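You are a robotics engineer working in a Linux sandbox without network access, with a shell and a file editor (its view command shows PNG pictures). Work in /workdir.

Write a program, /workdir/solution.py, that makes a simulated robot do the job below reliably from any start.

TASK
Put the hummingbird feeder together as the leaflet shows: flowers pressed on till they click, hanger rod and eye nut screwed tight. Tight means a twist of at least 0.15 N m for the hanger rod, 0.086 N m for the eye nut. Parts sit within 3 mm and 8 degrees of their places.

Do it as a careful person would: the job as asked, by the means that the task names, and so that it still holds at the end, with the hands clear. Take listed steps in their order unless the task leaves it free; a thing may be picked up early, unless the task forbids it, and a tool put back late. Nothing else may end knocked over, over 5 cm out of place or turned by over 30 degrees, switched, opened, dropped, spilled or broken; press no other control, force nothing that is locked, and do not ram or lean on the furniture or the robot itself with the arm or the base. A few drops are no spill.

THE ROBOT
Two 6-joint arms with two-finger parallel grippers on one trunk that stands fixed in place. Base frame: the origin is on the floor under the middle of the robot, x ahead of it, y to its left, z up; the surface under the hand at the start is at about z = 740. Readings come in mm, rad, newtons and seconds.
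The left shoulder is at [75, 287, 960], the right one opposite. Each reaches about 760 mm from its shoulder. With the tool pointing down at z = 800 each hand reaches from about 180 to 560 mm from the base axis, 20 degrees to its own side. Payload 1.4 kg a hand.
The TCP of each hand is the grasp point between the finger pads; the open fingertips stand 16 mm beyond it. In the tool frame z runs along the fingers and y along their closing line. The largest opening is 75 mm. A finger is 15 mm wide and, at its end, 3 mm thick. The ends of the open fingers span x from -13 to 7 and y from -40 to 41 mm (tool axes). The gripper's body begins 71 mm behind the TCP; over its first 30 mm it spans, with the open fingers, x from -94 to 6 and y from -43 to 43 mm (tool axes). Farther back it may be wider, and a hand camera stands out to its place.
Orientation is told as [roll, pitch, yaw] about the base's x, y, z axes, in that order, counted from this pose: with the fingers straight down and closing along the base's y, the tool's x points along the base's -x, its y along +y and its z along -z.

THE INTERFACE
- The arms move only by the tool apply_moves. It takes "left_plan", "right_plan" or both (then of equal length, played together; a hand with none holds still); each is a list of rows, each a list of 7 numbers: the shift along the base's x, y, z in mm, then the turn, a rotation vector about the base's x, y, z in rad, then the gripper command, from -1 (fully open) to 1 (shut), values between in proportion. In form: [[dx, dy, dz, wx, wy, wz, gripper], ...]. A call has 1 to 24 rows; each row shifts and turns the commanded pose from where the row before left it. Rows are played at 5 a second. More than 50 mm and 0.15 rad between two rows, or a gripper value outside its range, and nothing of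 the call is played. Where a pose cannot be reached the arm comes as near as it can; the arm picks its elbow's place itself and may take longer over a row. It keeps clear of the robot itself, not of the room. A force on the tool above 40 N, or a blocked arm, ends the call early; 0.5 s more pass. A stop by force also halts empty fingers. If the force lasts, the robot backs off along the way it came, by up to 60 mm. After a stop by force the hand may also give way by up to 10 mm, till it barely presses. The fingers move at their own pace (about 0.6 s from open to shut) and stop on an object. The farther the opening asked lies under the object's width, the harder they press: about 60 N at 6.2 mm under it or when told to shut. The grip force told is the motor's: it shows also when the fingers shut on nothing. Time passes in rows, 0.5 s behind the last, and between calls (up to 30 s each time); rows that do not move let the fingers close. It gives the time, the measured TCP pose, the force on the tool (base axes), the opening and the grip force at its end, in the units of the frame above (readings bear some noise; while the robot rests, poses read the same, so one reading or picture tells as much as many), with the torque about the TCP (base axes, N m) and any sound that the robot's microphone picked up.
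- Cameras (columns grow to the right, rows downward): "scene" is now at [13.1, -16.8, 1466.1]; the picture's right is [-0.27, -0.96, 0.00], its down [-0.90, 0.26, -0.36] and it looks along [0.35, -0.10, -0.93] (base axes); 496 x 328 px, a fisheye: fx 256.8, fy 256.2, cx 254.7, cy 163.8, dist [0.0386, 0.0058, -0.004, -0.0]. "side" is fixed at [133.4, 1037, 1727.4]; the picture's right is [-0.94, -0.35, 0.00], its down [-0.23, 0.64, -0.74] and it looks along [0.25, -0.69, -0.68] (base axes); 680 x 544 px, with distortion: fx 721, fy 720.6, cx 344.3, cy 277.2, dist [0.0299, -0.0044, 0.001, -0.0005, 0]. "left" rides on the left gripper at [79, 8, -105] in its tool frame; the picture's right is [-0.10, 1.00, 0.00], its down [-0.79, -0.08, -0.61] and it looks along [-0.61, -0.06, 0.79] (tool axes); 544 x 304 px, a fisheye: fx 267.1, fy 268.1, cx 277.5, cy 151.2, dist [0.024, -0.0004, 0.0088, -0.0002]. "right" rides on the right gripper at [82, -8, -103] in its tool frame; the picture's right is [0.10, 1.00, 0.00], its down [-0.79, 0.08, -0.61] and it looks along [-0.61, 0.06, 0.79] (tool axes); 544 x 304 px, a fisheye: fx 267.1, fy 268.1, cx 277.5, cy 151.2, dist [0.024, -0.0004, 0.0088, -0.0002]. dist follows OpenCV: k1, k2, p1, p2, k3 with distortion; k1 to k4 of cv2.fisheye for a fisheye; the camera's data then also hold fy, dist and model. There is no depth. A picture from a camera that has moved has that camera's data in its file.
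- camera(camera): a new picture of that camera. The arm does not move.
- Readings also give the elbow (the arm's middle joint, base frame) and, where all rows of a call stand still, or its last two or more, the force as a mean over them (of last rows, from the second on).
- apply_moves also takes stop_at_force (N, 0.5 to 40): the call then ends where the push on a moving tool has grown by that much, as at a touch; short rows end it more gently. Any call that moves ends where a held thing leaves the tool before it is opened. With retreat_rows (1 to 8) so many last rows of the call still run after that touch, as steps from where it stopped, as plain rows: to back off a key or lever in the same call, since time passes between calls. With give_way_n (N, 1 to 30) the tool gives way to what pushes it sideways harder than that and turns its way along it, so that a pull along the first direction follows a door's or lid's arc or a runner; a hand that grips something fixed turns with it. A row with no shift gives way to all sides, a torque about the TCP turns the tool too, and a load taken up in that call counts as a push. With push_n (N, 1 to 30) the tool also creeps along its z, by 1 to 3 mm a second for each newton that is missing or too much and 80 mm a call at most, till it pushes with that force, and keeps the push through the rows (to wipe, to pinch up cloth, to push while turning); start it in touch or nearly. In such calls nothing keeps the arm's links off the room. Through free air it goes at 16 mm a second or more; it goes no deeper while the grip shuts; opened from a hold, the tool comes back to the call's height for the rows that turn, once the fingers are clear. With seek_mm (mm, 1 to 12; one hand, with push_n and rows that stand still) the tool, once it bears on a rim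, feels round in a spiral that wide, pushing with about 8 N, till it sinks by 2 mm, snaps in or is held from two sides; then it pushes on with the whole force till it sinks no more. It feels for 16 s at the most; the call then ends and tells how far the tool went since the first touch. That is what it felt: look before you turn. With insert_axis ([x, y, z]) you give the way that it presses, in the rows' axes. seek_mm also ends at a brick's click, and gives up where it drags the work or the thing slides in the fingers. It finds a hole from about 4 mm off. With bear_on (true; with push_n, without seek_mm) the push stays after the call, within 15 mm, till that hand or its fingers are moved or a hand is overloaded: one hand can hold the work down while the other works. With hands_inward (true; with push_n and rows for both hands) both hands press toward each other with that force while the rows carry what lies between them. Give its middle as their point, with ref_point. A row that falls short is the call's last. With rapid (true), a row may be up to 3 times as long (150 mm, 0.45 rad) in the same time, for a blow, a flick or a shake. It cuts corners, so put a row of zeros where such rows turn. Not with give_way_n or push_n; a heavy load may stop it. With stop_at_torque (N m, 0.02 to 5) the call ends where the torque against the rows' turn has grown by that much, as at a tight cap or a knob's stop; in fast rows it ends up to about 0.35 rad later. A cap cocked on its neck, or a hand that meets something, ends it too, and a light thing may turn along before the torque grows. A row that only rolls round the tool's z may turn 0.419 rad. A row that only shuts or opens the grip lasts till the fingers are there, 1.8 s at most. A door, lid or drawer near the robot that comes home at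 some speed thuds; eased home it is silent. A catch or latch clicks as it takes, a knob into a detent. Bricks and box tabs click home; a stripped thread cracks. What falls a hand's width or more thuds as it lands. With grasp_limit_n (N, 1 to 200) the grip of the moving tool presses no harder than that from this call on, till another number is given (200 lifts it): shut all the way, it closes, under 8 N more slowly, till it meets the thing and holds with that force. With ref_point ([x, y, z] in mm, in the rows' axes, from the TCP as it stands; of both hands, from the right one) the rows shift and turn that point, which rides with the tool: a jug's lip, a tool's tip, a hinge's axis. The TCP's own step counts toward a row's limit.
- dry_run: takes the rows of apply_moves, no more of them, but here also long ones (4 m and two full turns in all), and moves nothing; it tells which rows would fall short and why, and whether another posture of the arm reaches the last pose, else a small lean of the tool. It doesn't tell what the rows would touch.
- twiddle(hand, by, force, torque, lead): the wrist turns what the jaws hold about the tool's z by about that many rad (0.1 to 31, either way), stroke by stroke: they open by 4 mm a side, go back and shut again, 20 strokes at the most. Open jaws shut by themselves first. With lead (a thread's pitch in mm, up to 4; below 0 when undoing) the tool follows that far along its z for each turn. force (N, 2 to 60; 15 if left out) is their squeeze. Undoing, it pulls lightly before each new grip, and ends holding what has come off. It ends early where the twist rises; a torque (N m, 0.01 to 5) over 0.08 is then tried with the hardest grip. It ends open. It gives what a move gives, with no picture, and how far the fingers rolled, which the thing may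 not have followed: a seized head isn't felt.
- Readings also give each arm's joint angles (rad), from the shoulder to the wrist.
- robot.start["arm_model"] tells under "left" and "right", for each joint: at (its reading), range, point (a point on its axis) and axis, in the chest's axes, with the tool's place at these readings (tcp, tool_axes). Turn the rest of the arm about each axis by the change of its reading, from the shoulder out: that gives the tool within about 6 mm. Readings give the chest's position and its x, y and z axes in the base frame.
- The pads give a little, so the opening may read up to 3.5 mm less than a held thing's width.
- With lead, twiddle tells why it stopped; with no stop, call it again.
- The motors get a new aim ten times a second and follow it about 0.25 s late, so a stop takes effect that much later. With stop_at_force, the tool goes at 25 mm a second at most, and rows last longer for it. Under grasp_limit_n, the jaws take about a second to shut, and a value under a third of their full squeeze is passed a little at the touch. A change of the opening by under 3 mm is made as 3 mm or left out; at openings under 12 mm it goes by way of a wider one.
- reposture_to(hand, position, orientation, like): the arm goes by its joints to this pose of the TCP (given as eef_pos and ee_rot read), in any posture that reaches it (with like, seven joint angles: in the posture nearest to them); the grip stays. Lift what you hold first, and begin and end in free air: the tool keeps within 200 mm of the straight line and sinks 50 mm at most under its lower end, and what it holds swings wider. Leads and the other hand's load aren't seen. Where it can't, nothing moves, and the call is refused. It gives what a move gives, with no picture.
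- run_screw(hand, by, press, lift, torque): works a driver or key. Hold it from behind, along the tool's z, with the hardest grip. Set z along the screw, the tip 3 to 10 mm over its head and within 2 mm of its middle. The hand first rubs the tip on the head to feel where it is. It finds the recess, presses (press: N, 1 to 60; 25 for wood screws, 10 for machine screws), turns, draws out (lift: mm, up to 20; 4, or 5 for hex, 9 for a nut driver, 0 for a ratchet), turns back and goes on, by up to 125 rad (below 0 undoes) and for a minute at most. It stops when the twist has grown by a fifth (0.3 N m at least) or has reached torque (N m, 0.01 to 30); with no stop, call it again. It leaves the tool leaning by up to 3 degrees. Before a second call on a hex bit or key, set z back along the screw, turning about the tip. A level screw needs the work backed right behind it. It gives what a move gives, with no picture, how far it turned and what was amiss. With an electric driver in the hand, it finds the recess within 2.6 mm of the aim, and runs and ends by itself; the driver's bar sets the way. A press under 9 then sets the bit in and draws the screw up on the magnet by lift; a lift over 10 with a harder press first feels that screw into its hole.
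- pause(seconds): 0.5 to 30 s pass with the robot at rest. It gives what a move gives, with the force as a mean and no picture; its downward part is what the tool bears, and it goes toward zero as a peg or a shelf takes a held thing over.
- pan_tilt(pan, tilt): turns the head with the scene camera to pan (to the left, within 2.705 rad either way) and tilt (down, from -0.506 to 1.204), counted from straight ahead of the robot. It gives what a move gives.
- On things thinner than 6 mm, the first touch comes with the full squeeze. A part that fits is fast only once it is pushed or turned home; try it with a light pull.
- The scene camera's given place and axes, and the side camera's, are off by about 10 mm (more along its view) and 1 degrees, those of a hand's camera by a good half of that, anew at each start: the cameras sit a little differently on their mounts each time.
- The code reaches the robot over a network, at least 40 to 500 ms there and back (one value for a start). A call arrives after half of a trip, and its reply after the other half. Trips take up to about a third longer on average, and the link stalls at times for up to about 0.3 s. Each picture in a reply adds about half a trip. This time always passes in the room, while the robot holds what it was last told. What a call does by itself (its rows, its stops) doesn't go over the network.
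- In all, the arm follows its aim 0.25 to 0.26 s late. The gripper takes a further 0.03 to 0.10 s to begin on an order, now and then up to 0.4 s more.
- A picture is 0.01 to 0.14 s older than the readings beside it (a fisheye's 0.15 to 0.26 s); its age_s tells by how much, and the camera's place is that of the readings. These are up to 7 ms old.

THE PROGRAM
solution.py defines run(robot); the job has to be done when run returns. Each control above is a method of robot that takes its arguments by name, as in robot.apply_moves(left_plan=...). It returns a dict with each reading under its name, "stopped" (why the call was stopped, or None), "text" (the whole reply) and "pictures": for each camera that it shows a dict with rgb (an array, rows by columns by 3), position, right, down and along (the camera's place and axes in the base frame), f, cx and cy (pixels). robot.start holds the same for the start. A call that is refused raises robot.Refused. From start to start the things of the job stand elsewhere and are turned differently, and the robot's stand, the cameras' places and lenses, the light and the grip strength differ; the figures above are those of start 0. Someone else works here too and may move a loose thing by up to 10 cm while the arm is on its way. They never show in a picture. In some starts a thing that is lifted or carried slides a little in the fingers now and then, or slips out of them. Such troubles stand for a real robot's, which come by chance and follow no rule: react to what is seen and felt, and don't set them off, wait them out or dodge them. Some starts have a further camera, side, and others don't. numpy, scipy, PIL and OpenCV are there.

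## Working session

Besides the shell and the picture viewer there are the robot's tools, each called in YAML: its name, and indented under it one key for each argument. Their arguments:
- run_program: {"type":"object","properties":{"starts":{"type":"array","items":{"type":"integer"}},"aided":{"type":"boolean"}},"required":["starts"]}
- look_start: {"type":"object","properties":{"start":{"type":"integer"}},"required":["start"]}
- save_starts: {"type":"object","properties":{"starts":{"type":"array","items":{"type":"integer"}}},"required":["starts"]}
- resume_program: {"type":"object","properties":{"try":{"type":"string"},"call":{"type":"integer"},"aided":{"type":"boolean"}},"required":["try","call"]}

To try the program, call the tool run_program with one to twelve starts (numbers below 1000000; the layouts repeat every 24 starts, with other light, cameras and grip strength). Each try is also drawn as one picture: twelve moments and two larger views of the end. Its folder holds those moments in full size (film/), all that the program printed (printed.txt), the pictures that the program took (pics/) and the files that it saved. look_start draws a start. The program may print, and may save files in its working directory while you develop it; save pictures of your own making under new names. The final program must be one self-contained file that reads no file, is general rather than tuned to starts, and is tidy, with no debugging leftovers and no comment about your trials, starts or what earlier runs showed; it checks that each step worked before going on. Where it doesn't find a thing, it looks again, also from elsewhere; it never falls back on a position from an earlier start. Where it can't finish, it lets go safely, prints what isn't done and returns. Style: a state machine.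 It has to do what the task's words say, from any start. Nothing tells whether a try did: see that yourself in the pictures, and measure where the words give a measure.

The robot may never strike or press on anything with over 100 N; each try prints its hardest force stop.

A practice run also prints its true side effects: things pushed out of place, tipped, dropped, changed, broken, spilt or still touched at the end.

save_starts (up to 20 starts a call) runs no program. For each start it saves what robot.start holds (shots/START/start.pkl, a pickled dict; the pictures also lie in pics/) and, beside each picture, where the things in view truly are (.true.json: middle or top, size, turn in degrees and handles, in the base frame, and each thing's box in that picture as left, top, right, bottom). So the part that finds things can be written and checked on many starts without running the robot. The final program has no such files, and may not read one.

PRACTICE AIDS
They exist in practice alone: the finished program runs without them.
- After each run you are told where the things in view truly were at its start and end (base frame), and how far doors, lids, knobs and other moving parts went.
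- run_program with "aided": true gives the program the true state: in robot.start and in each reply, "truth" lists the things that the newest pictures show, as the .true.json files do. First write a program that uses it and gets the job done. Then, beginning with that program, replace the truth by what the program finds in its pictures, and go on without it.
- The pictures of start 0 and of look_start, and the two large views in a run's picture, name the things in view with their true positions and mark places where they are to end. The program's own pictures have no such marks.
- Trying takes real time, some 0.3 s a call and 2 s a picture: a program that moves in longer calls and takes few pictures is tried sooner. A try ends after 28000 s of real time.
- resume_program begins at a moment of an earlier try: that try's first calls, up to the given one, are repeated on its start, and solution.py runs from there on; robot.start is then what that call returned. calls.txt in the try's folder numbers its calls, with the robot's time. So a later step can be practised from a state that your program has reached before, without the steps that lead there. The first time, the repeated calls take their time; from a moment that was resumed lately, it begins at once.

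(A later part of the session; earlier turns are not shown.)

run_program:
  starts: [0]
  aided: true

```text
start 0: the program ran to its end; ended at 4 s after 7 calls; force stops 0; side effects: none; picture: runs/003_start0/film.png
truly, at the start (base frame, mm): nectar dish middle [528.0, -49.0, 776.0], turned -84.0 degrees; perch ring middle [460.0, 187.0, 750.0], turned -101.0 degrees; feeder cover middle [519.0, -503.0, 752.0], turned 17.0 degrees; rain guard middle [398.0, 409.0, 757.0], turned 158.0 degrees; ant moat middle [481.0, -171.0, 752.0], turned 84.0 degrees; feeding flower middle [400.0, -182.0, 749.0], turned 77.0 degrees; feeding flower middle [460.0, -284.0, 749.0], turned 69.0 degrees; feeding flower middle [537.0, -340.0, 749.0], turned -39.0 degrees; feeding flower middle [379.0, -302.0, 749.0], turned 66.0 degrees; feeding flower middle [697.0, -261.0, 749.0], turned 22.0 degrees; hanger rod middle [659.0, 346.0, 797.0], turned -86.0 degrees; eye nut middle [539.0, 400.0, 748.0], turned 129.0 degrees
truly, at the end (base frame, mm): nectar dish middle [528.0, -49.0, 776.0], turned -84.0 degrees; perch ring middle [460.0, 187.0, 750.0], turned -101.0 degrees; feeder cover middle [519.0, -503.0, 752.0], turned 17.0 degrees; rain guard middle [398.0, 409.0, 757.0], turned 158.0 degrees; ant moat middle [481.0, -171.0, 752.0], turned 84.0 degrees; feeding flower middle [400.0, -182.0, 749.0], turned 77.0 degrees; feeding flower middle [460.0, -284.0, 749.0], turned 69.0 degrees; feeding flower middle [537.0, -340.0, 749.0], turned -39.0 degrees; feeding flower middle [379.0, -302.0, 749.0], turned 66.0 degrees; feeding flower middle [697.0, -261.0, 749.0], turned 22.0 degrees; hanger rod middle [659.0, 346.0, 797.0], turned -86.0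 degrees; eye nut middle [539.0, 400.0, 748.0], turned 129.0 degrees; feeder leaflet middle [813.0, -13.0, 873.0], turned -91.0 degrees; drilled block middle [661.0, 316.0, 746.0], turned -86.0 degrees
ft cmd [680.  60. 960.] got [547.8, 60.6, 975.7] [0.0, -0.515, 0.01] [-2.3, 1.3, 0.0] None []
{'stopped': None, 'text': "left hand would fall short: row 1 (row 1: the arm can't take that pose from this posture; short by 200.0 mm and 0.0 rad; no clear posture reaches the last pose from here)", 'left hand would fall short': "row 1 (row 1: the arm can't take that pose from this posture; short by 200.0 mm and 0.0 rad; no clear posture reaches the last pose from here)", 'truth': [{'name': 'nectar dish', 'centre': [528.0, -49.0, 776.0], 'size': [146.0, 146.0, 73.0], 'yaw': -84.0, 'tilt': 0, 'foot_top_z': [740.0, 813.0]}, {'name': 'perch ring', 'centre': [460.0, 187.0, 750.0], 'size': [192.0, 192.0, 20.0], 'yaw': -101.0, 'tilt': 0, 'foot_top_z': [740.0, 760.0]}, {'name': 'feeder cover', 'centre': [519.0, -503.0, 752.0], 'size': [132.0, 132.0, 24.0], 'yaw': 17.0, 'tilt': 0, 'foot_top_z': [740.0, 764.0]}, {'name': 'rain guard', 'centre': [398.0, 409.0, 757.0], 'size': [140.0, 140.0, 34.0], 'yaw': 158.0, 'tilt': 0, 'foot_top_z': [740.0, 774.0]}, {'name': 'ant moat', 'centre': [481.0, -171.0, 752.0], 'size': [46.0, 46.0, 23.0], 'yaw': 84.0, 'tilt': 0, 'foot_top_z': [740.0, 763.0]}, {'name': 'feeding flower', 'centre': [400.0, -182.0, 749.0], 'size': [27.0, 27.0, 19.0], 'yaw': 77.0, 'tilt': 0, 'foot_top_z': [740.0, 759.0]}, {'name': 'feeding flower', 'centre': [460.0, -284.0, 749.0], 'size': [27.0, 27.0, 19.0], 'yaw': 69.0, 'tilt': 0, 'foot_top_z': [740.0, 759.0]}, {'name': 'feeding flower', 'centre': [537.0, -340.0, 749.0], 'size': [27.0, 27.0, 19.0], 'yaw': -39.0, 'tilt': 0, 'foot_top_z':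 [740.0, 759.0]}, {'name': 'feeding flower', 'centre': [379.0, -302.0, 749.0], 'size': [27.0, 27.0, 19.0], 'yaw': 66.0, 'tilt': 0, 'foot_top_z': [740.0, 759.0]}, {'name': 'feeding flower', 'centre': [697.0, -261.0, 749.0], 'size': [27.0, 27.0, 19.0], 'yaw': 22.0, 'tilt': 0, 'foot_top_z': [740.0, 759.0]}, {'name': 'hanger rod', 'centre': [659.0, 346.0, 797.0], 'size': [26.0, 26.0, 105.0], 'yaw': -86.0, 'tilt': 0, 'foot_top_z': [745.0, 850.0]}, {'name': 'eye nut', 'centre': [539.0, 400.0, 748.0], 'size': [35.0, 20.0, 50.0], 'yaw': 129.0, 'tilt': 103, 'foot_top_z': [732.0, 763.0]}, {'name': 'feeder leaflet', 'centre': [813.0, -13.0, 873.0], 'size': [420.0, 193.0, 265.0], 'yaw': -91.0, 'tilt': 0, 'foot_top_z': [740.0, 1005.0]}, {'name': 'drilled block', 'centre': [661.0, 316.0, 746.0], 'size': [110.0, 50.0, 13.0], 'yaw': -86.0, 'tilt': 0, 'foot_top_z': [740.0, 753.0]}], 'pictures': {}}
```

```bash
cd /workdir; ls runs/003_start0 runs/003_start0/pics; cut -c1-300 runs/003_start0/printed.txt | head -70; cat runs/003_start0/calls.txt | cut -c1-200
```

```text
runs/003_start0:
calls.txt
film
film.png
pics
printed.txt
solution.py

runs/003_start0/pics:
000_left.json
000_left.png
000_right.json
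000_right.png
000_scene.json
000_scene.png
000_side.json
000_side.png
002_left.json
002_left.png
004_left.json
004_left.png
006_left.json
006_left.png
left cmd [ 400.   60. 1000.] got [391.9, 58.4, 1000.1] [-0.009, -0.478, 0.0] [-2.4, 1.6, -1.5] None []
t: 1.6
left_eef_pos: [391.9, 58.4, 1000.1]
left_ee_rot: [-0.009, -0.478, 0.0]
left_force: [-2.4, 1.6, -1.5]
left_moment: [-0.01, 0.08, 0.01]
left_gripper_width: 75.0
left_gripper_force: 0.0
left_joint angles: [0.684, 0.311, 0.0, 1.4, 1.044, 1.859, 0.625]
left_elbow: [138.1, 235.9, 1211.1]
right_eef_pos: [246.2, -478.1, 1008.6]
right_ee_rot: [0.002, 0.012, -0.011]
right_force: [-0.1, 0.2, -0.2]
right_moment: [-0.01, -0.01, -0.01]
right_gripper_width: 75.0
right_gripper_force: 0.0
right_joint angles: [-0.656, 0.086, 0.0, 1.623, 1.442, 1.576, -0.646]
right_elbow: [93.9, -325.9, 1222.9]
left joints allow a turn about the tool's z of: [2.793, -1.396]
chest position: [-0.0, -0.1, 960.1]
chest axes: [[1.0, 0.0, 0.0], [0.0, 1.0, 0.0], [0.0, 0.0, 1.0]]
head pan, tilt: [-0.278, 1.201]
dict_keys(['stopped', 'text', 't', 'left_eef_pos', 'left_ee_rot', 'left_force', 'left_moment', 'left_gripper_width', 'left_gripper_force', 'left_joint angles', 'left_elbow', 'right_eef_pos', 'right_ee_rot', 'right_force', 'right_moment', 'right_gripper_width', 'right_gripper_force', 'right_joint ang
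taken
dict_keys(['stopped', 'text', 'taken', 'truth', 'pictures'])
left cmd [620.  60. 960.] got [548.9, 59.6, 973.0] [-0.002, -0.517, 0.012] [-2.9, 1.3, -1.4] None []
left cmd [680.  60. 960.] got [547.8, 60.6, 975.7] [0.0, -0.515, 0.01] [-2.3, 1.3, 0.0] None []
{'stopped': None, 'text': "left hand would fall short: row 1 (row 1: the arm can't take that pose from this posture; short by 200.0 mm and 0.0 rad; no clear posture reaches the last pose from here)", 'left hand would fall short': "row 1 (row 1: the arm can't take that pose from this posture; short b
1 1.6 s apply_moves
2 1.6 s camera
3 3.2 s apply_moves
4 3.2 s camera
5 4.0 s apply_moves
6 4.1 s camera
7 4.2 s dry_run
```

View /workdir/runs/003_start0/pics/004_left.png

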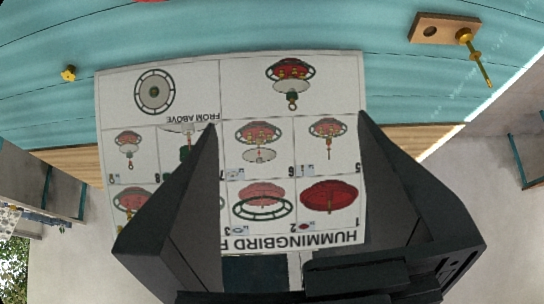

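View /workdir/runs/003_start0/film.png

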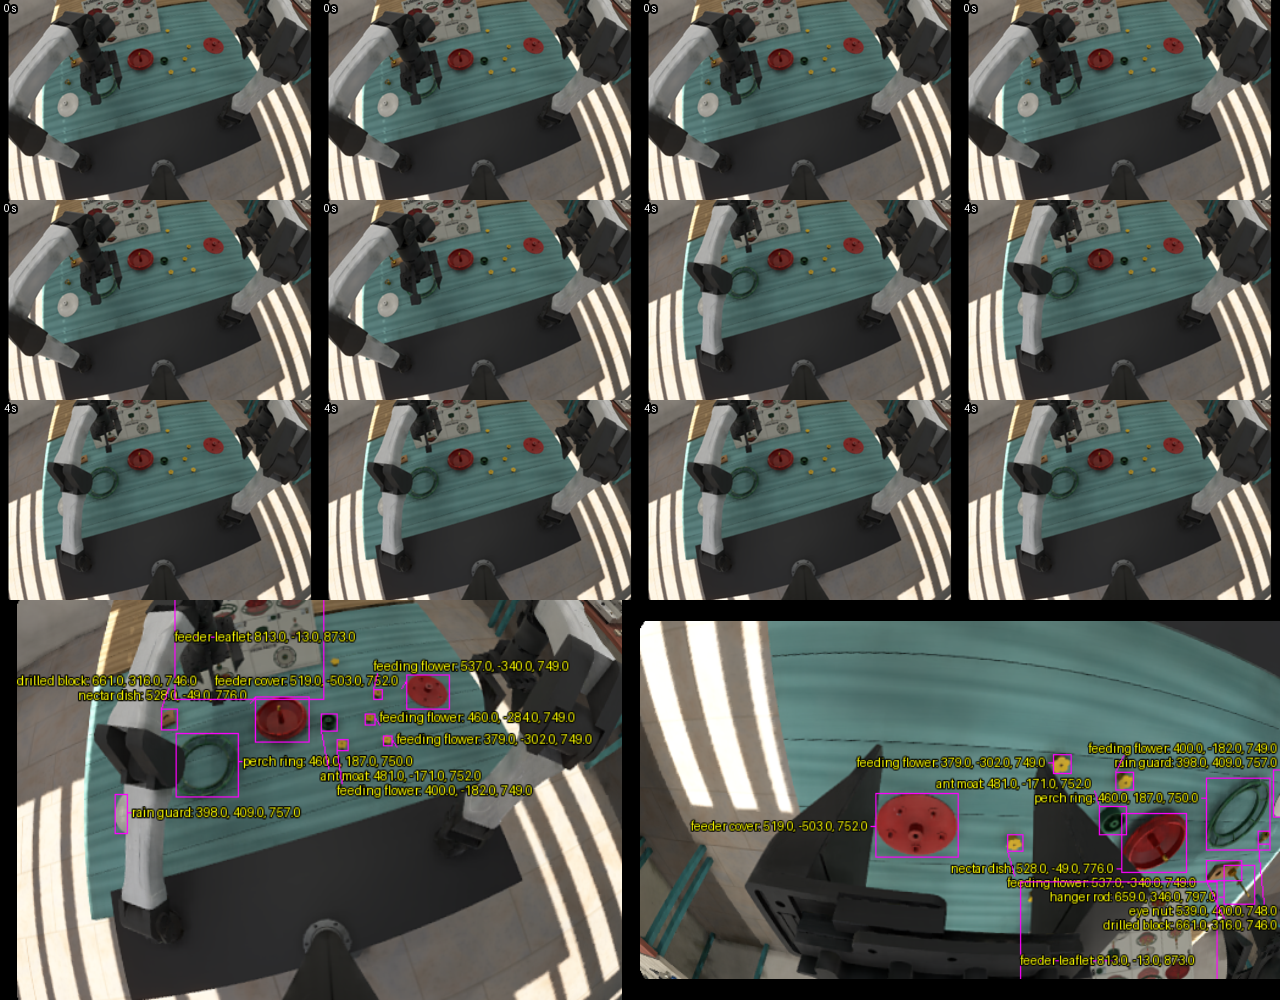

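```bash
cd /workdir; cat > /tmp/k.py <<'E'
import pickle, numpy as np
from scipy.spatial.transform import Rotation as Rot
np.set_printoptions(precision=3, suppress=True, linewidth=150)
for s in (0,1,5):
  d=pickle.load(open(f'shots/{s}/start.pkl','rb'))
  for side in ('left','right'):
    m=d['arm_model'][side]; idx=[0,1,3,4,5,6]
    at=np.array(m['at'])[idx]; P=np.array(m['point'])[idx]; A=np.array(m['axis'])[idx]
    A/=np.linalg.norm(A,axis=1)[:,None]
    tcp=np.array(m['tcp']); T=np.array(m['tool_axes']).T
    q=np.array([0,0,np.pi/2,np.pi/2,np.pi/2,0])
    R=np.eye(3); t=np.zeros(3); out=[]
    for i in range(6):
        out.append((R@P[i]+t, R@A[i]))
        Ri=Rot.from_rotvec(A[i]*(q[i]-at[i])).as_matrix()
        t=R@(P[i]-Ri@P[i])+t; R=R@Ri
    if s==0 or side=='left':
        print(side)
        for o in out: print('  ',o[0],o[1])
        print('  tcp',R@tcp+t, (R@T).T.ravel())
E
python3 /tmp/k.py
```

```text
left
   [ 60.  300.  -40.9] [ 0.  0. -1.]
   [ 79.99  299.992   0.   ] [-0.  1.  0.]
   [ 79.967 299.99  264.033] [-0.  1. -0.]
   [325.015 299.989 323.943] [-0.  1.  0.]
   [364.495 299.993 250.026] [ 1.  0. -0.]
   [325.018 300.069 214.641] [ 0. -0.  1.]
  tcp [280.917 300.051  83.666] [-1. -0.  0. -0.  1.  0. -0.  0. -1.]
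right
   [  60.  -300.   -40.9] [0. 0. 1.]
   [  80.041 -299.958    0.   ] [-0.  1.  0.]
   [  80.051 -299.981  263.981] [-0.  1. -0.]
   [ 325.076 -299.976  323.978] [-0.  1. -0.]
   [ 364.47  -299.99   249.972] [-1. -0. -0.]
   [ 325.085 -299.981  214.672] [ 0.  0. -1.]
  tcp [ 281.    -299.955   83.65 ] [-1. -0. -0. -0.  1. -0.  0.  0. -1.]
left
   [ 60.  300.  -40.9] [ 0.  0. -1.]
   [ 80.034 299.988   0.   ] [-0.  1.  0.]
   [ 79.966 300.001 263.988] [-0.  1.  0.]
   [325.02  299.962 323.987] [-0.  1.  0.]
   [364.478 300.012 250.   ] [ 1.  0. -0.]
   [325.047 299.996 214.684] [0. 0. 1.]
  tcp [281.055 300.013  83.708] [-1. -0.  0. -0.  1.  0. -0. -0. -1.]
left
   [ 60.  300.  -40.9] [ 0.  0. -1.]
   [ 79.982 299.927  -0.   ] [0. 1. 0.]
   [ 80.041 299.995 263.966] [0. 1. 0.]
   [324.957 300.028 324.03 ] [0. 1. 0.]
   [364.508 300.043 249.982] [ 1. -0.  0.]
   [324.986 300.012 214.726] [-0. -0.  1.]
  tcp [281.005 300.024  83.679] [-1. -0. -0.  0.  1.  0.  0.  0. -1.]
```

```bash
cd /workdir; cat > dev/kin.py <<'E'
import numpy as np
from scipy.spatial.transform import Rotation as Rot
R0 = np.diag([-1.0, 1.0, -1.0])
def rpy2R(r): return Rot.from_euler('xyz', r).as_matrix() @ R0
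def R2rpy(R): return Rot.from_matrix(R @ R0).as_euler('xyz')
def rv(v): return Rot.from_rotvec(v).as_matrix()
def Rz(a): return rv([0,0,a])
def Ry(a): return rv([0,a,0])
def Rx(a): return rv([a,0,0])
QH = np.array([0,0,np.pi/2,np.pi/2,np.pi/2,0])
QLO = np.array([-2.58309,-1.53589,0.03491,-1.53589,0.03491,-2.05949])
QHI = np.array([3.01942,2.05949,3.05433,1.53589,3.10669,2.05949])
def chain(side):
    s = 1 if side=='left' else -1
    P = np.array([[60,300*s,919.],[80,300*s,960],[80,300*s,1224],[325,300*s,1284],[325,300*s,1210],[325,300*s,1174.7]])
    A = np.array([[0,0,-s],[0,1,0],[0,1,0],[0,1,0],[s,0,0],[0,0,s]],float)
    return P, A, np.array([281,300*s,1043.7])
def fk(side,q,full=False):
    P,A,tcp = chain(side)
    R=np.eye(3); t=np.zeros(3); pts=[]; axs=[]
    for i in range(6):
        pts.append(R@P[i]+t); axs.append(R@A[i])
        Ri=rv(A[i]*(q[i]-QH[i])); t=R@(P[i]-Ri@P[i])+t; R=R@Ri
    if full: return R@tcp+t, R@R0, np.array(pts), np.array(axs)
    return R@tcp+t, R@R0
def ik(side,p,R):
    s = 1 if side=='left' else -1
    W = np.asarray(p,float) - 44*R[:,0] - 166.3*R[:,2] - [60,300*s,960]
    az = np.arctan2(W[1],W[0]); M = Rz(-az)@R@R0
    a,b,c = Rot.from_matrix(M).as_euler('YXZ')
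    w = np.array([np.hypot(W[0],W[1])-20+74*np.sin(a), W[2]+74*np.cos(a)])
    d = np.linalg.norm(w); l1,l2 = 264., np.hypot(245,60)
    if d>=l1+l2 or d<30: return None
    q2 = np.arctan2(w[0],w[1]) - np.arccos((l1*l1+d*d-l2*l2)/(2*l1*d))
    e = np.pi-np.arccos((l1*l1+l2*l2-d*d)/(2*l1*l2)) - np.arctan2(245,60)
    return np.array([-s*az,q2,np.pi/2+e,np.pi/2+a-q2-e,np.pi/2+s*b,s*c])
def margin(side,p,R):
    q=ik(side,p,R)
    if q is None: return -1
    return min((q-QLO).min(),(QHI-q).min(),q[2]-0.24)
if __name__=='__main__':
    np.set_printoptions(precision=3,suppress=True)
    for side,q in (('left',[0.684, 0.311, 1.4, 1.044, 1.859, 0.625]),('right',[-0.656, 0.086, 1.623, 1.442, 1.576, -0.646])):
        p,R=fk(side,np.array(q)); print(p,R2rpy(R),ik(side,p,R))
    for x in (500,550,600,650):
      for z in (900,950,1000):
        print(x,z,[round(margin('left',[x,60,z],rpy2R([0,-pt,0])),2) for pt in (0.5,0.8,1.1,1.4)])
E
python3 dev/kin.py
```

```text
[ 391.649   58.747 1000.065] [-0.008 -0.478 -0.   ] [0.684 0.311 1.4   1.044 1.859 0.625]
[ 246.35  -477.954 1008.881] [ 0.002  0.011 -0.01 ] [-0.656  0.086  1.623  1.442  1.576 -0.646]
500 900 [np.float64(0.77), np.float64(1.12), np.float64(0.96), np.float64(0.59)]
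500 950 [np.float64(0.58), np.float64(1.09), np.float64(0.96), np.float64(0.78)]
500 1000 [np.float64(0.34), np.float64(0.9), np.float64(0.96), np.float64(0.85)]
550 900 [np.float64(0.63), np.float64(1.16), np.float64(1.02), np.float64(0.66)]
550 950 [np.float64(0.34), np.float64(1.03), np.float64(1.02), np.float64(0.83)]
550 1000 [-1, np.float64(0.83), np.float64(1.02), np.float64(0.92)]
600 900 [-1, np.float64(0.91), np.float64(1.07), np.float64(0.75)]
600 950 [-1, np.float64(0.74), np.float64(1.07), np.float64(0.91)]
600 1000 [-1, np.float64(0.45), np.float64(1.07), np.float64(0.99)]
650 900 [-1, np.float64(0.4), np.float64(1.06), np.float64(0.86)]
650 950 [-1, -1, np.float64(0.95), np.float64(1.01)]
650 1000 [-1, -1, np.float64(0.79), np.float64(1.04)]
```

```bash
cd /workdir; cat > dev/base0.py <<'E'
import cv2
class Arm:
    def __init__(s, robot, side):
        s.robot, s.side = robot, side
        s.r = robot.start
        s.p = np.array(s.r[side+'_eef_pos'], float); s.R = rpy2R(s.r[side+'_ee_rot']); s.g = -1.0
    def go(s, p, R=None, g=None, step=40, hold=1, **kw):
        p = np.array(p, float); R = s.R if R is None else R
        if margin(s.side,p,R)<0: print('UNREACHABLE',p); return None
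        if g is not None: s.g = g
        d = p - s.p; w = Rot.from_matrix(R @ s.R.T).as_rotvec()
        n = max(1, int(np.ceil(max(np.linalg.norm(d)/step, np.linalg.norm(w)/0.14))))
        rows = [list(d/n)+list(w/n)+[s.g]]*n + [[0]*6+[s.g]]*hold
        for i in range(0, len(rows), 24):
            s.r = s.robot.apply_moves(**{s.side+'_plan': rows[i:i+24]}, **kw)
        s.p, s.R = p, R
        print(s.side, 'cmd', p.round(1), R2rpy(R).round(3), 'got', s.r[s.side+'_eef_pos'], s.r[s.side+'_ee_rot'], s.r[s.side+'_force'], s.r[s.side+'_gripper_width'], s.r['stopped'])
        return s.r
E
cat dev/kin.py | sed '/^if __name__/,$d' > dev/head.py; cat dev/head.py dev/base0.py > solution.py; cat >> solution.py <<'E'
def run(robot):
    L = Arm(robot,'left'); Rr = Arm(robot,'right')
    L.go([450, 130, 1020], rpy2R([0,-1.1,0]))
    for x,z,pt in ((740,1030,1.15),(715,965,1.15),(675,900,1.0)):
      for y in (130,60):
        if L.go([x, y, z], rpy2R([0,-pt,0]),hold=2): robot.camera(camera='left')
    L.go([450, 200, 1020], rpy2R([0,-1.1,0]))
    Rr.go([450, -200, 1020], rpy2R([0,-1.1,0]))
    for x,z,pt in ((740,1030,1.15),(715,965,1.15),(675,900,1.0)):
      for y in (-160,-60):
        if Rr.go([x, y, z], rpy2R([0,-pt,0]),hold=2): robot.camera(camera='right')
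E
```

```text
(no output)
```

run_program:
  starts: [0]

```text
start 0: the program ran to its end; ended at 22 s after 19 calls; force stops 0; side effects: none; picture: runs/004_start0/film.png
truly, at the start (base frame, mm): nectar dish middle [528.0, -49.0, 776.0], turned -84.0 degrees; perch ring middle [460.0, 187.0, 750.0], turned -101.0 degrees; feeder cover middle [519.0, -503.0, 752.0], turned 17.0 degrees; rain guard middle [398.0, 409.0, 757.0], turned 158.0 degrees; ant moat middle [481.0, -171.0, 752.0], turned 84.0 degrees; feeding flower middle [400.0, -182.0, 749.0], turned 77.0 degrees; feeding flower middle [460.0, -284.0, 749.0], turned 69.0 degrees; feeding flower middle [537.0, -340.0, 749.0], turned -39.0 degrees; feeding flower middle [379.0, -302.0, 749.0], turned 66.0 degrees; feeding flower middle [697.0, -261.0, 749.0], turned 22.0 degrees; hanger rod middle [659.0, 346.0, 797.0], turned -86.0 degrees; eye nut middle [539.0, 400.0, 748.0], turned 129.0 degrees
truly, at the end (base frame, mm): nectar dish middle [528.0, -49.0, 776.0], turned -84.0 degrees; perch ring middle [460.0, 187.0, 750.0], turned -101.0 degrees; feeder cover middle [519.0, -503.0, 752.0], turned 17.0 degrees; rain guard middle [398.0, 409.0, 757.0], turned 158.0 degrees; ant moat middle [481.0, -171.0, 752.0], turned 84.0 degrees; feeding flower middle [400.0, -182.0, 749.0], turned 77.0 degrees; feeding flower middle [460.0, -284.0, 749.0], turned 69.0 degrees; feeding flower middle [537.0, -340.0, 749.0], turned -39.0 degrees; feeding flower middle [379.0, -302.0, 749.0], turned 66.0 degrees; feeding flower middle [697.0, -261.0, 749.0], turned 22.0 degrees; hanger rod middle [659.0, 346.0, 797.0], turned -86.0 degrees; eye nut middle [539.0, 400.0, 748.0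], turned 129.0 degrees; feeder leaflet middle [813.0, -13.0, 873.0], turned -91.0 degrees; drilled block middle [661.0, 316.0, 746.0], turned -86.0 degrees
left cmd [ 450.  130. 1020.] [ 0.  -1.1  0. ] got [448.5, 124.7, 1013.0] [-0.01, -1.061, 0.0] [3.1, -2.8, 1.0] 75.0 None
UNREACHABLE [ 740.  130. 1030.]
UNREACHABLE [ 740.   60. 1030.]
left cmd [715. 130. 965.] [ 0.   -1.15  0.  ] got [713.8, 130.1, 973.4] [-0.032, -1.166, 0.044] [-4.9, 1.5, -0.9] 75.0 None
left cmd [715.  60. 965.] [ 0.   -1.15  0.  ] got [714.1, 55.1, 973.8] [-0.011, -1.166, -0.012] [-8.4, 4.1, -1.1] 75.0 None
left cmd [675. 130. 900.] [ 0. -1.  0.] got [672.8, 132.5, 882.6] [0.04, -0.964, -0.028] [5.4, -1.5, -0.8] 75.0 None
left cmd [675.  60. 900.] [ 0. -1.  0.] got [673.0, 52.1, 912.5] [-0.023, -1.019, -0.003] [-4.6, 2.3, 0.0] 75.0 None
left cmd [ 450.  200. 1020.] [ 0.  -1.1  0. ] got [454.2, 196.4, 1029.6] [-0.035, -1.126, 0.04] [1.1, -1.6, 0.1] 75.0 None
right cmd [ 450. -200. 1020.] [ 0.  -1.1  0. ] got [447.0, -200.0, 1025.1] [-0.014, -1.089, 0.028] [0.6, 0.0, 2.4] 75.0 None
UNREACHABLE [ 740. -160. 1030.]
UNREACHABLE [ 740.  -60. 1030.]
right cmd [ 715. -160.  965.] [ 0.   -1.15  0.  ] got [712.4, -154.2, 972.6] [0.021, -1.166, -0.023] [-6.7, -0.8, -1.7] 75.0 None
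right cmd [715. -60. 965.] [ 0.   -1.15  0.  ] got [713.8, -54.7, 977.1] [0.011, -1.173, 0.005] [-7.3, -4.6, -1.4] 75.0 None
right cmd [ 675. -160.  900.] [ 0. -1.  0.] got [673.3, -163.3, 880.9] [-0.014, -0.965, -0.004] [5.5, 1.1, -1.2] 75.0 None
right cmd [675. -60. 900.] [ 0. -1.  0.] got [673.3, -58.0, 910.8] [0.007, -1.014, 0.014] [-6.2, -3.5, -0.5] 75.0 None
```

```bash
cd /workdir; cat > dev/mont.py <<'E'
import sys, cv2, numpy as np
# usage: mont.py out cols scale rot files...
out, cols, sc, rot = sys.argv[1], int(sys.argv[2]), float(sys.argv[3]), int(sys.argv[4])
ims=[]
for f in sys.argv[5:]:
    crop=None
    if ':' in f: f,c=f.split(':'); crop=list(map(int,c.split(',')))
    im=cv2.imread(f)
    if crop: im=im[crop[1]:crop[3],crop[0]:crop[2]]
    if rot: im=im[::-1,::-1]
    im=cv2.resize(im,None,fx=sc,fy=sc,interpolation=cv2.INTER_CUBIC)
    cv2.putText(im,f.split('/')[-1][:-4],(3,12),0,0.45,(0,255,255),1)
    ims.append(im)
h=max(i.shape[0] for i in ims); w=max(i.shape[1] for i in ims)
ims=[cv2.copyMakeBorder(i,0,h-i.shape[0],0,w-i.shape[1],0) for i in ims]
while len(ims)%cols: ims.append(np.zeros_like(ims[0]))
cv2.imwrite(out,np.vstack([np.hstack(ims[i:i+cols]) for i in range(0,len(ims),cols)]))
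E
python3 dev/mont.py /tmp/m.png 2 1.4 1 $(ls runs/004_start0/pics/*.png | grep -v 000_)
```

```text
(no output)
```

View /tmp/m.png

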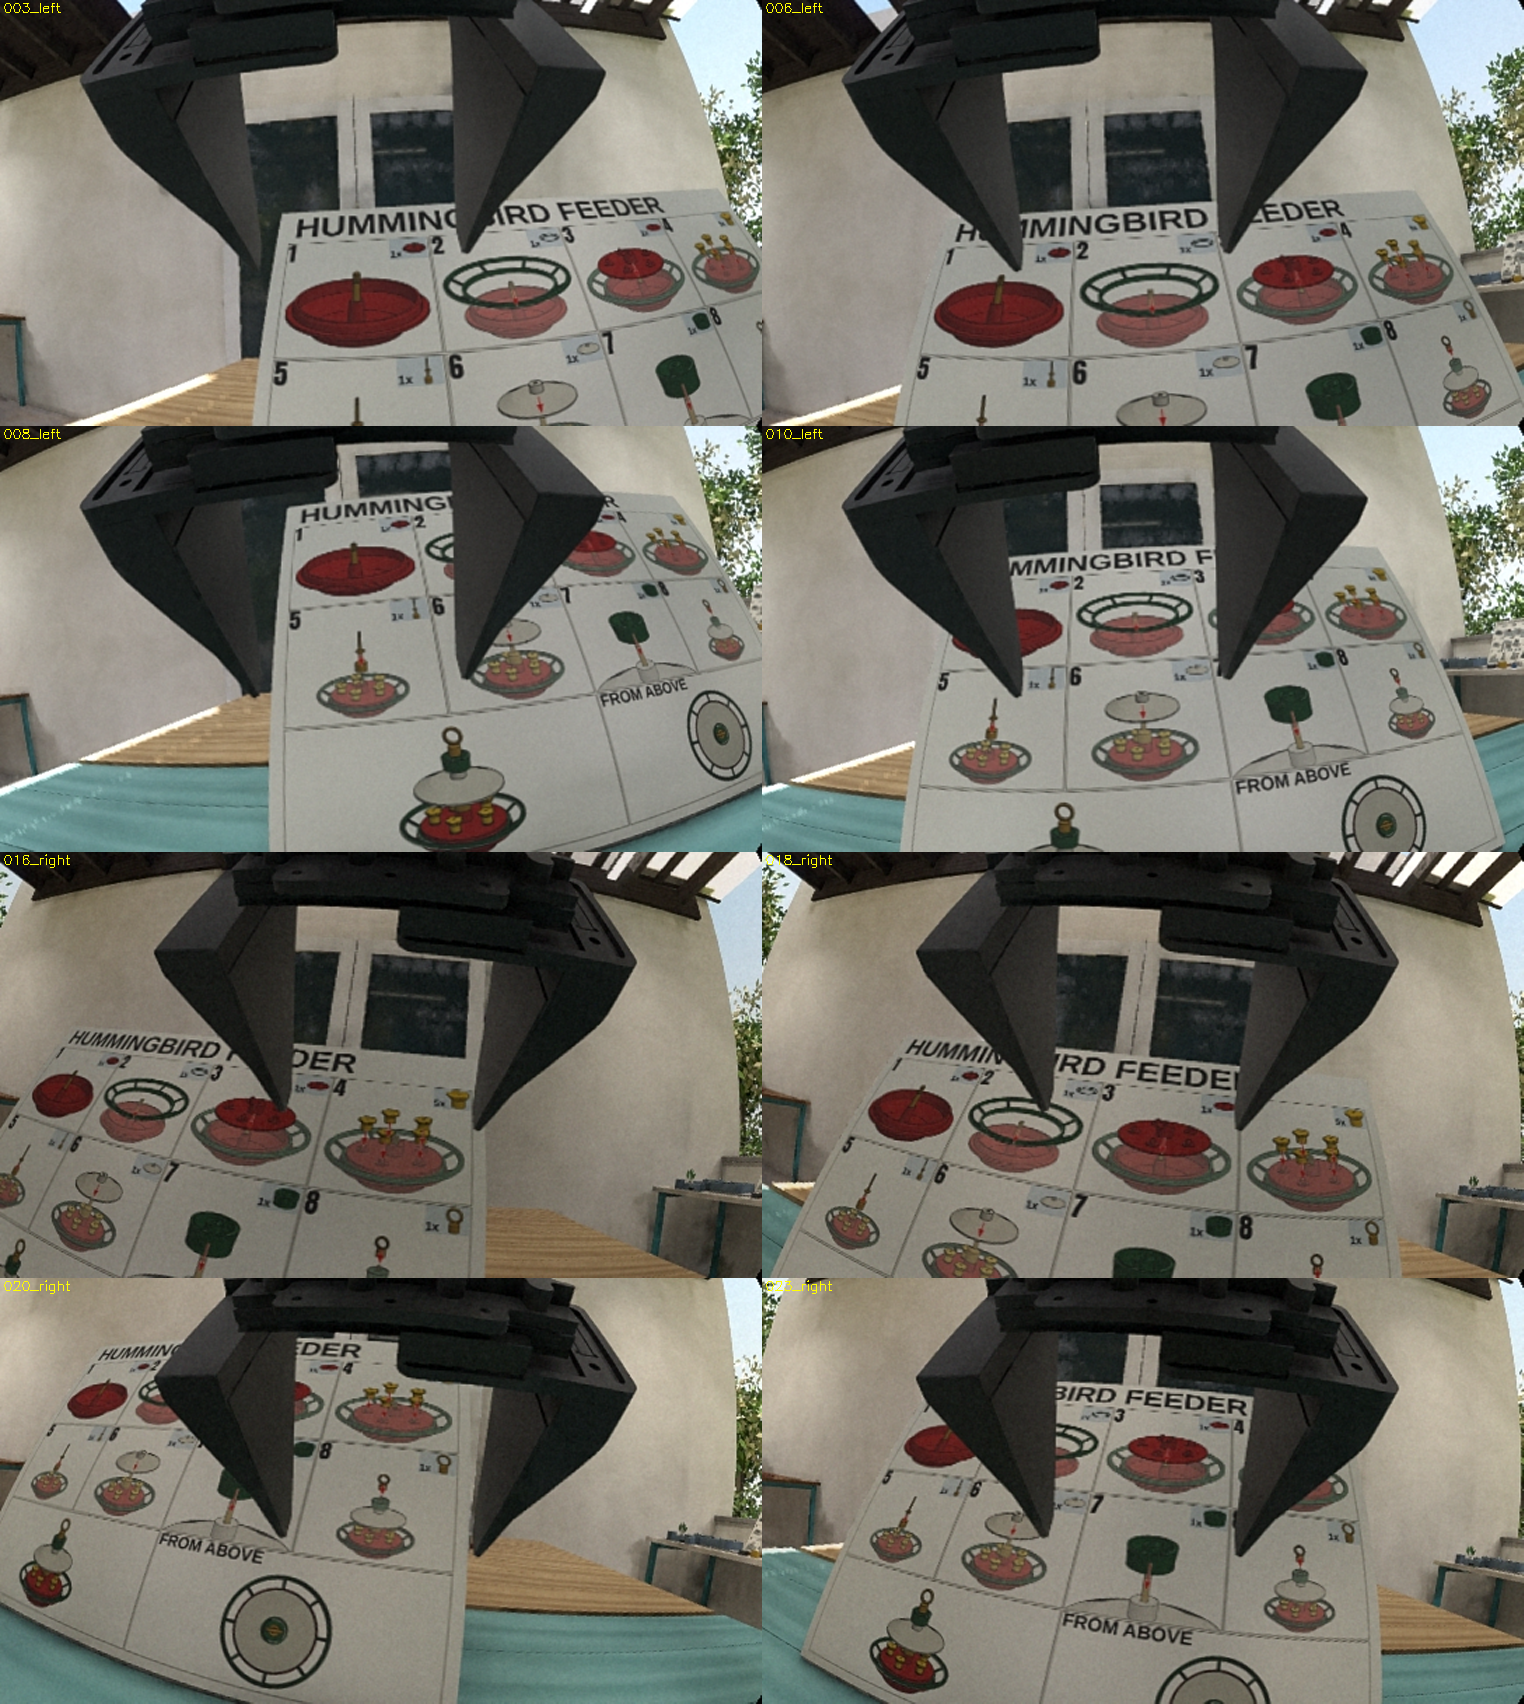

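```bash
cd /workdir; cat dev/head.py dev/base0.py > solution.py; cat >> solution.py <<'E'
def look(A, tgt, dist, elev, name):
    s = 1 if A.side=='left' else -1
    az = np.arctan2(tgt[1]-300*s, tgt[0]-60)
    R = Rz(az) @ Ry(-(np.radians(90-elev)-np.radians(22))) @ R0
    d = Rz(az) @ np.array([np.cos(np.radians(elev)),0,-np.sin(np.radians(elev))])
    cam = np.array(tgt) - d*dist
    p = cam - R@np.array([80,8*s,-104])
    if A.go(p+[0,0,40],R) and A.go(p,R,hold=3,step=20):
        A.robot.camera(camera=A.side); print(name, elev)
def run(robot):
    L = Arm(robot,'left'); Rr = Arm(robot,'right')
    for n,t,d in (('guard',[398,409,755],185),('nut',[539,400,748],150),('rod',[659,346,795],170),('ring',[460,187,750],230)):
        for el in (85,55,22):
            look(L,t,d,el if not(n=='rod' and el>50) else el-20,n)
        L.go(L.p+[0,0,90])
    L.go([300,300,1000],R0)
    for n,t,d in (('cover',[519,-503,752],180),('flower',[537,-340,749],150),('moat',[481,-171,752],150),('dish',[528,-49,775],200)):
        for el in (85,55,22):
            look(Rr,t,d,el if not(n in('dish','flower') and el>80) else 72,n)
        Rr.go(Rr.p+[0,0,90])
E
```

```text
(no output)
```

run_program:
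  starts: [0]
  aided: true

```text
start 0: the program ran to its end; ended at 65 s after 54 calls; force stops 0; side effects: none; picture: runs/005_start0/film.png
truly, at the start (base frame, mm): nectar dish middle [528.0, -49.0, 776.0], turned -84.0 degrees; perch ring middle [460.0, 187.0, 750.0], turned -101.0 degrees; feeder cover middle [519.0, -503.0, 752.0], turned 17.0 degrees; rain guard middle [398.0, 409.0, 757.0], turned 158.0 degrees; ant moat middle [481.0, -171.0, 752.0], turned 84.0 degrees; feeding flower middle [400.0, -182.0, 749.0], turned 77.0 degrees; feeding flower middle [460.0, -284.0, 749.0], turned 69.0 degrees; feeding flower middle [537.0, -340.0, 749.0], turned -39.0 degrees; feeding flower middle [379.0, -302.0, 749.0], turned 66.0 degrees; feeding flower middle [697.0, -261.0, 749.0], turned 22.0 degrees; hanger rod middle [659.0, 346.0, 797.0], turned -86.0 degrees; eye nut middle [539.0, 400.0, 748.0], turned 129.0 degrees
truly, at the end (base frame, mm): nectar dish middle [528.0, -49.0, 776.0], turned -84.0 degrees; perch ring middle [460.0, 187.0, 750.0], turned -101.0 degrees; feeder cover middle [519.0, -503.0, 752.0], turned 17.0 degrees; rain guard middle [398.0, 409.0, 757.0], turned 158.0 degrees; ant moat middle [481.0, -171.0, 752.0], turned 84.0 degrees; feeding flower middle [400.0, -182.0, 749.0], turned 77.0 degrees; feeding flower middle [460.0, -284.0, 749.0], turned 69.0 degrees; feeding flower middle [537.0, -340.0, 749.0], turned -39.0 degrees; feeding flower middle [379.0, -302.0, 749.0], turned 66.0 degrees; feeding flower middle [697.0, -261.0, 749.0], turned 22.0 degrees; hanger rod middle [659.0, 346.0, 797.0], turned -86.0 degrees; eye nut middle [539.0, 400.0, 748.0], turned 129.0 degrees; feeder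 leaflet middle [813.0, -13.0, 873.0], turned -91.0 degrees; drilled block middle [661.0, 316.0, 746.0], turned -86.0 degrees
 -0.227 -0.416] got [522.7, -495.3, 829.3] [0.005, -0.246, -0.412] [1.0, -0.2, 1.7] 75.0 None
cover 55
right cmd [ 488.8 -480.9  844.7] [ 0.    -0.803 -0.416] got [484.9, -481.7, 833.5] [0.0, -0.762, -0.414] [2.9, -2.0, -1.0] 75.0 None
right cmd [ 488.8 -480.9  804.7] [ 0.    -0.803 -0.416] got [490.5, -484.2, 811.0] [0.002, -0.808, -0.416] [-0.3, -1.5, 1.1] 75.0 None
cover 22
right cmd [ 488.8 -480.9  894.7] [ 0.    -0.803 -0.416] got [487.5, -482.4, 887.5] [0.002, -0.803, -0.415] [0.4, -0.3, -2.0] 75.0 None
UNREACHABLE [ 563.77478497 -334.21718598  822.33129832]
right cmd [ 552.9 -333.3  828.5] [ 0.    -0.227 -0.084] got [555.3, -332.5, 831.6] [-0.007, -0.251, -0.082] [-6.3, 0.4, 0.3] 75.0 None
right cmd [ 552.9 -333.3  788.5] [ 0.    -0.227 -0.084] got [555.8, -332.8, 798.6] [-0.007, -0.244, -0.084] [0.5, 0.2, 1.7] 75.0 None
flower 55
right cmd [ 529.  -331.3  830.5] [-0.    -0.803 -0.084] got [524.5, -330.6, 818.4] [0.003, -0.766, -0.089] [4.1, 0.0, -0.9] 75.0 None
right cmd [ 529.  -331.3  790.5] [-0.    -0.803 -0.084] got [531.0, -331.3, 795.9] [0.005, -0.81, -0.091] [0.2, 0.0, 1.9] 75.0 None
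flower 22
right cmd [ 529.  -331.3  880.5] [-0.    -0.803 -0.084] got [528.2, -329.7, 873.0] [0.003, -0.803, -0.088] [0.0, -0.1, -2.3] 75.0 None
UNREACHABLE [ 510.23157347 -153.67592475  818.58377372]
right cmd [ 493.3 -158.9  831.5] [ 0.    -0.227  0.297] got [493.4, -158.6, 838.3] [-0.004, -0.25, 0.291] [-5.6, -1.3, 0.2] 75.0 None
right cmd [ 493.3 -158.9  791.5] [ 0.    -0.227  0.297] got [497.2, -157.5, 801.8] [-0.003, -0.243, 0.293] [0.5, 0.0, 1.5] 75.0 None
moat 55
right cmd [ 470.3 -165.9  833.5] [ 0.    -0.803  0.297] got [465.8, -166.8, 823.5] [0.003, -0.768, 0.29] [3.7, 1.6, -1.2] 75.0 None
right cmd [ 470.3 -165.9  793.5] [ 0.    -0.803  0.297] got [471.2, -165.3, 798.0] [0.005, -0.81, 0.288] [-0.5, 0.3, 1.3] 75.0 None
moat 22
right cmd [ 470.3 -165.9  883.5] [ 0.    -0.803  0.297] got [468.3, -166.8, 875.5] [0.004, -0.801, 0.288] [-1.4, 0.6, -2.8] 75.0 None
UNREACHABLE [533.68978797 -36.87047252 895.88412413]
UNREACHABLE [512.43581243 -48.26950641 895.49200647]
right cmd [475.7 -68.  875.2] [ 0.    -0.803  0.492] got [473.9, -68.3, 877.9] [0.007, -0.82, 0.477] [-3.4, -2.0, 0.4] 75.0 None
right cmd [475.7 -68.  835.2] [ 0.    -0.803  0.492] got [474.8, -67.5, 841.0] [0.007, -0.808, 0.476] [0.0, -0.3, 1.2] 75.0 None
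dish 22
right cmd [475.7 -68.  925.2] [ 0.    -0.803  0.492] got [477.1, -67.1, 918.1] [0.007, -0.807, 0.476] [0.3, -0.2, -1.0] 75.0 None
```

```bash
cd /workdir; grep -v cmd runs/005_start0/printed.txt | tr '\n' ';'; ls runs/005_start0/pics/*.png | xargs -n1 basename | tr '\n' ' '; python3 dev/mont.py /tmp/m.png 3 1.6 1 $(ls runs/005_start0/pics/*.png | grep -v 000_ | sed 's/$/:120,0,440,200/')
```

```text
UNREACHABLE [428.98258863 410.5857267  856.45058815];guard 55;guard 22;UNREACHABLE [572.96229161 398.91777129 814.58377372];nut 55;nut 22;UNREACHABLE [673.06115369 339.05626648 889.40172868];rod 35;rod 22;UNREACHABLE [482.89582254 172.21883203 896.27934956];ring 55;ring 22;UNREACHABLE [ 550.04695842 -507.98353165  848.46961466];cover 55;cover 22;UNREACHABLE [ 563.77478497 -334.21718598  822.33129832];flower 55;flower 22;UNREACHABLE [ 510.23157347 -153.67592475  818.58377372];moat 55;moat 22;UNREACHABLE [533.68978797 -36.87047252 895.88412413];UNREACHABLE [512.43581243 -48.26950641 895.49200647];dish 22;000_left.png 000_right.png 000_scene.png 000_side.png 003_left.png 007_left.png 012_left.png 015_left.png 020_left.png 023_left.png 028_left.png 032_left.png 038_right.png 042_right.png 047_right.png 050_right.png 055_right.png 058_right.png 063_right.png 
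```

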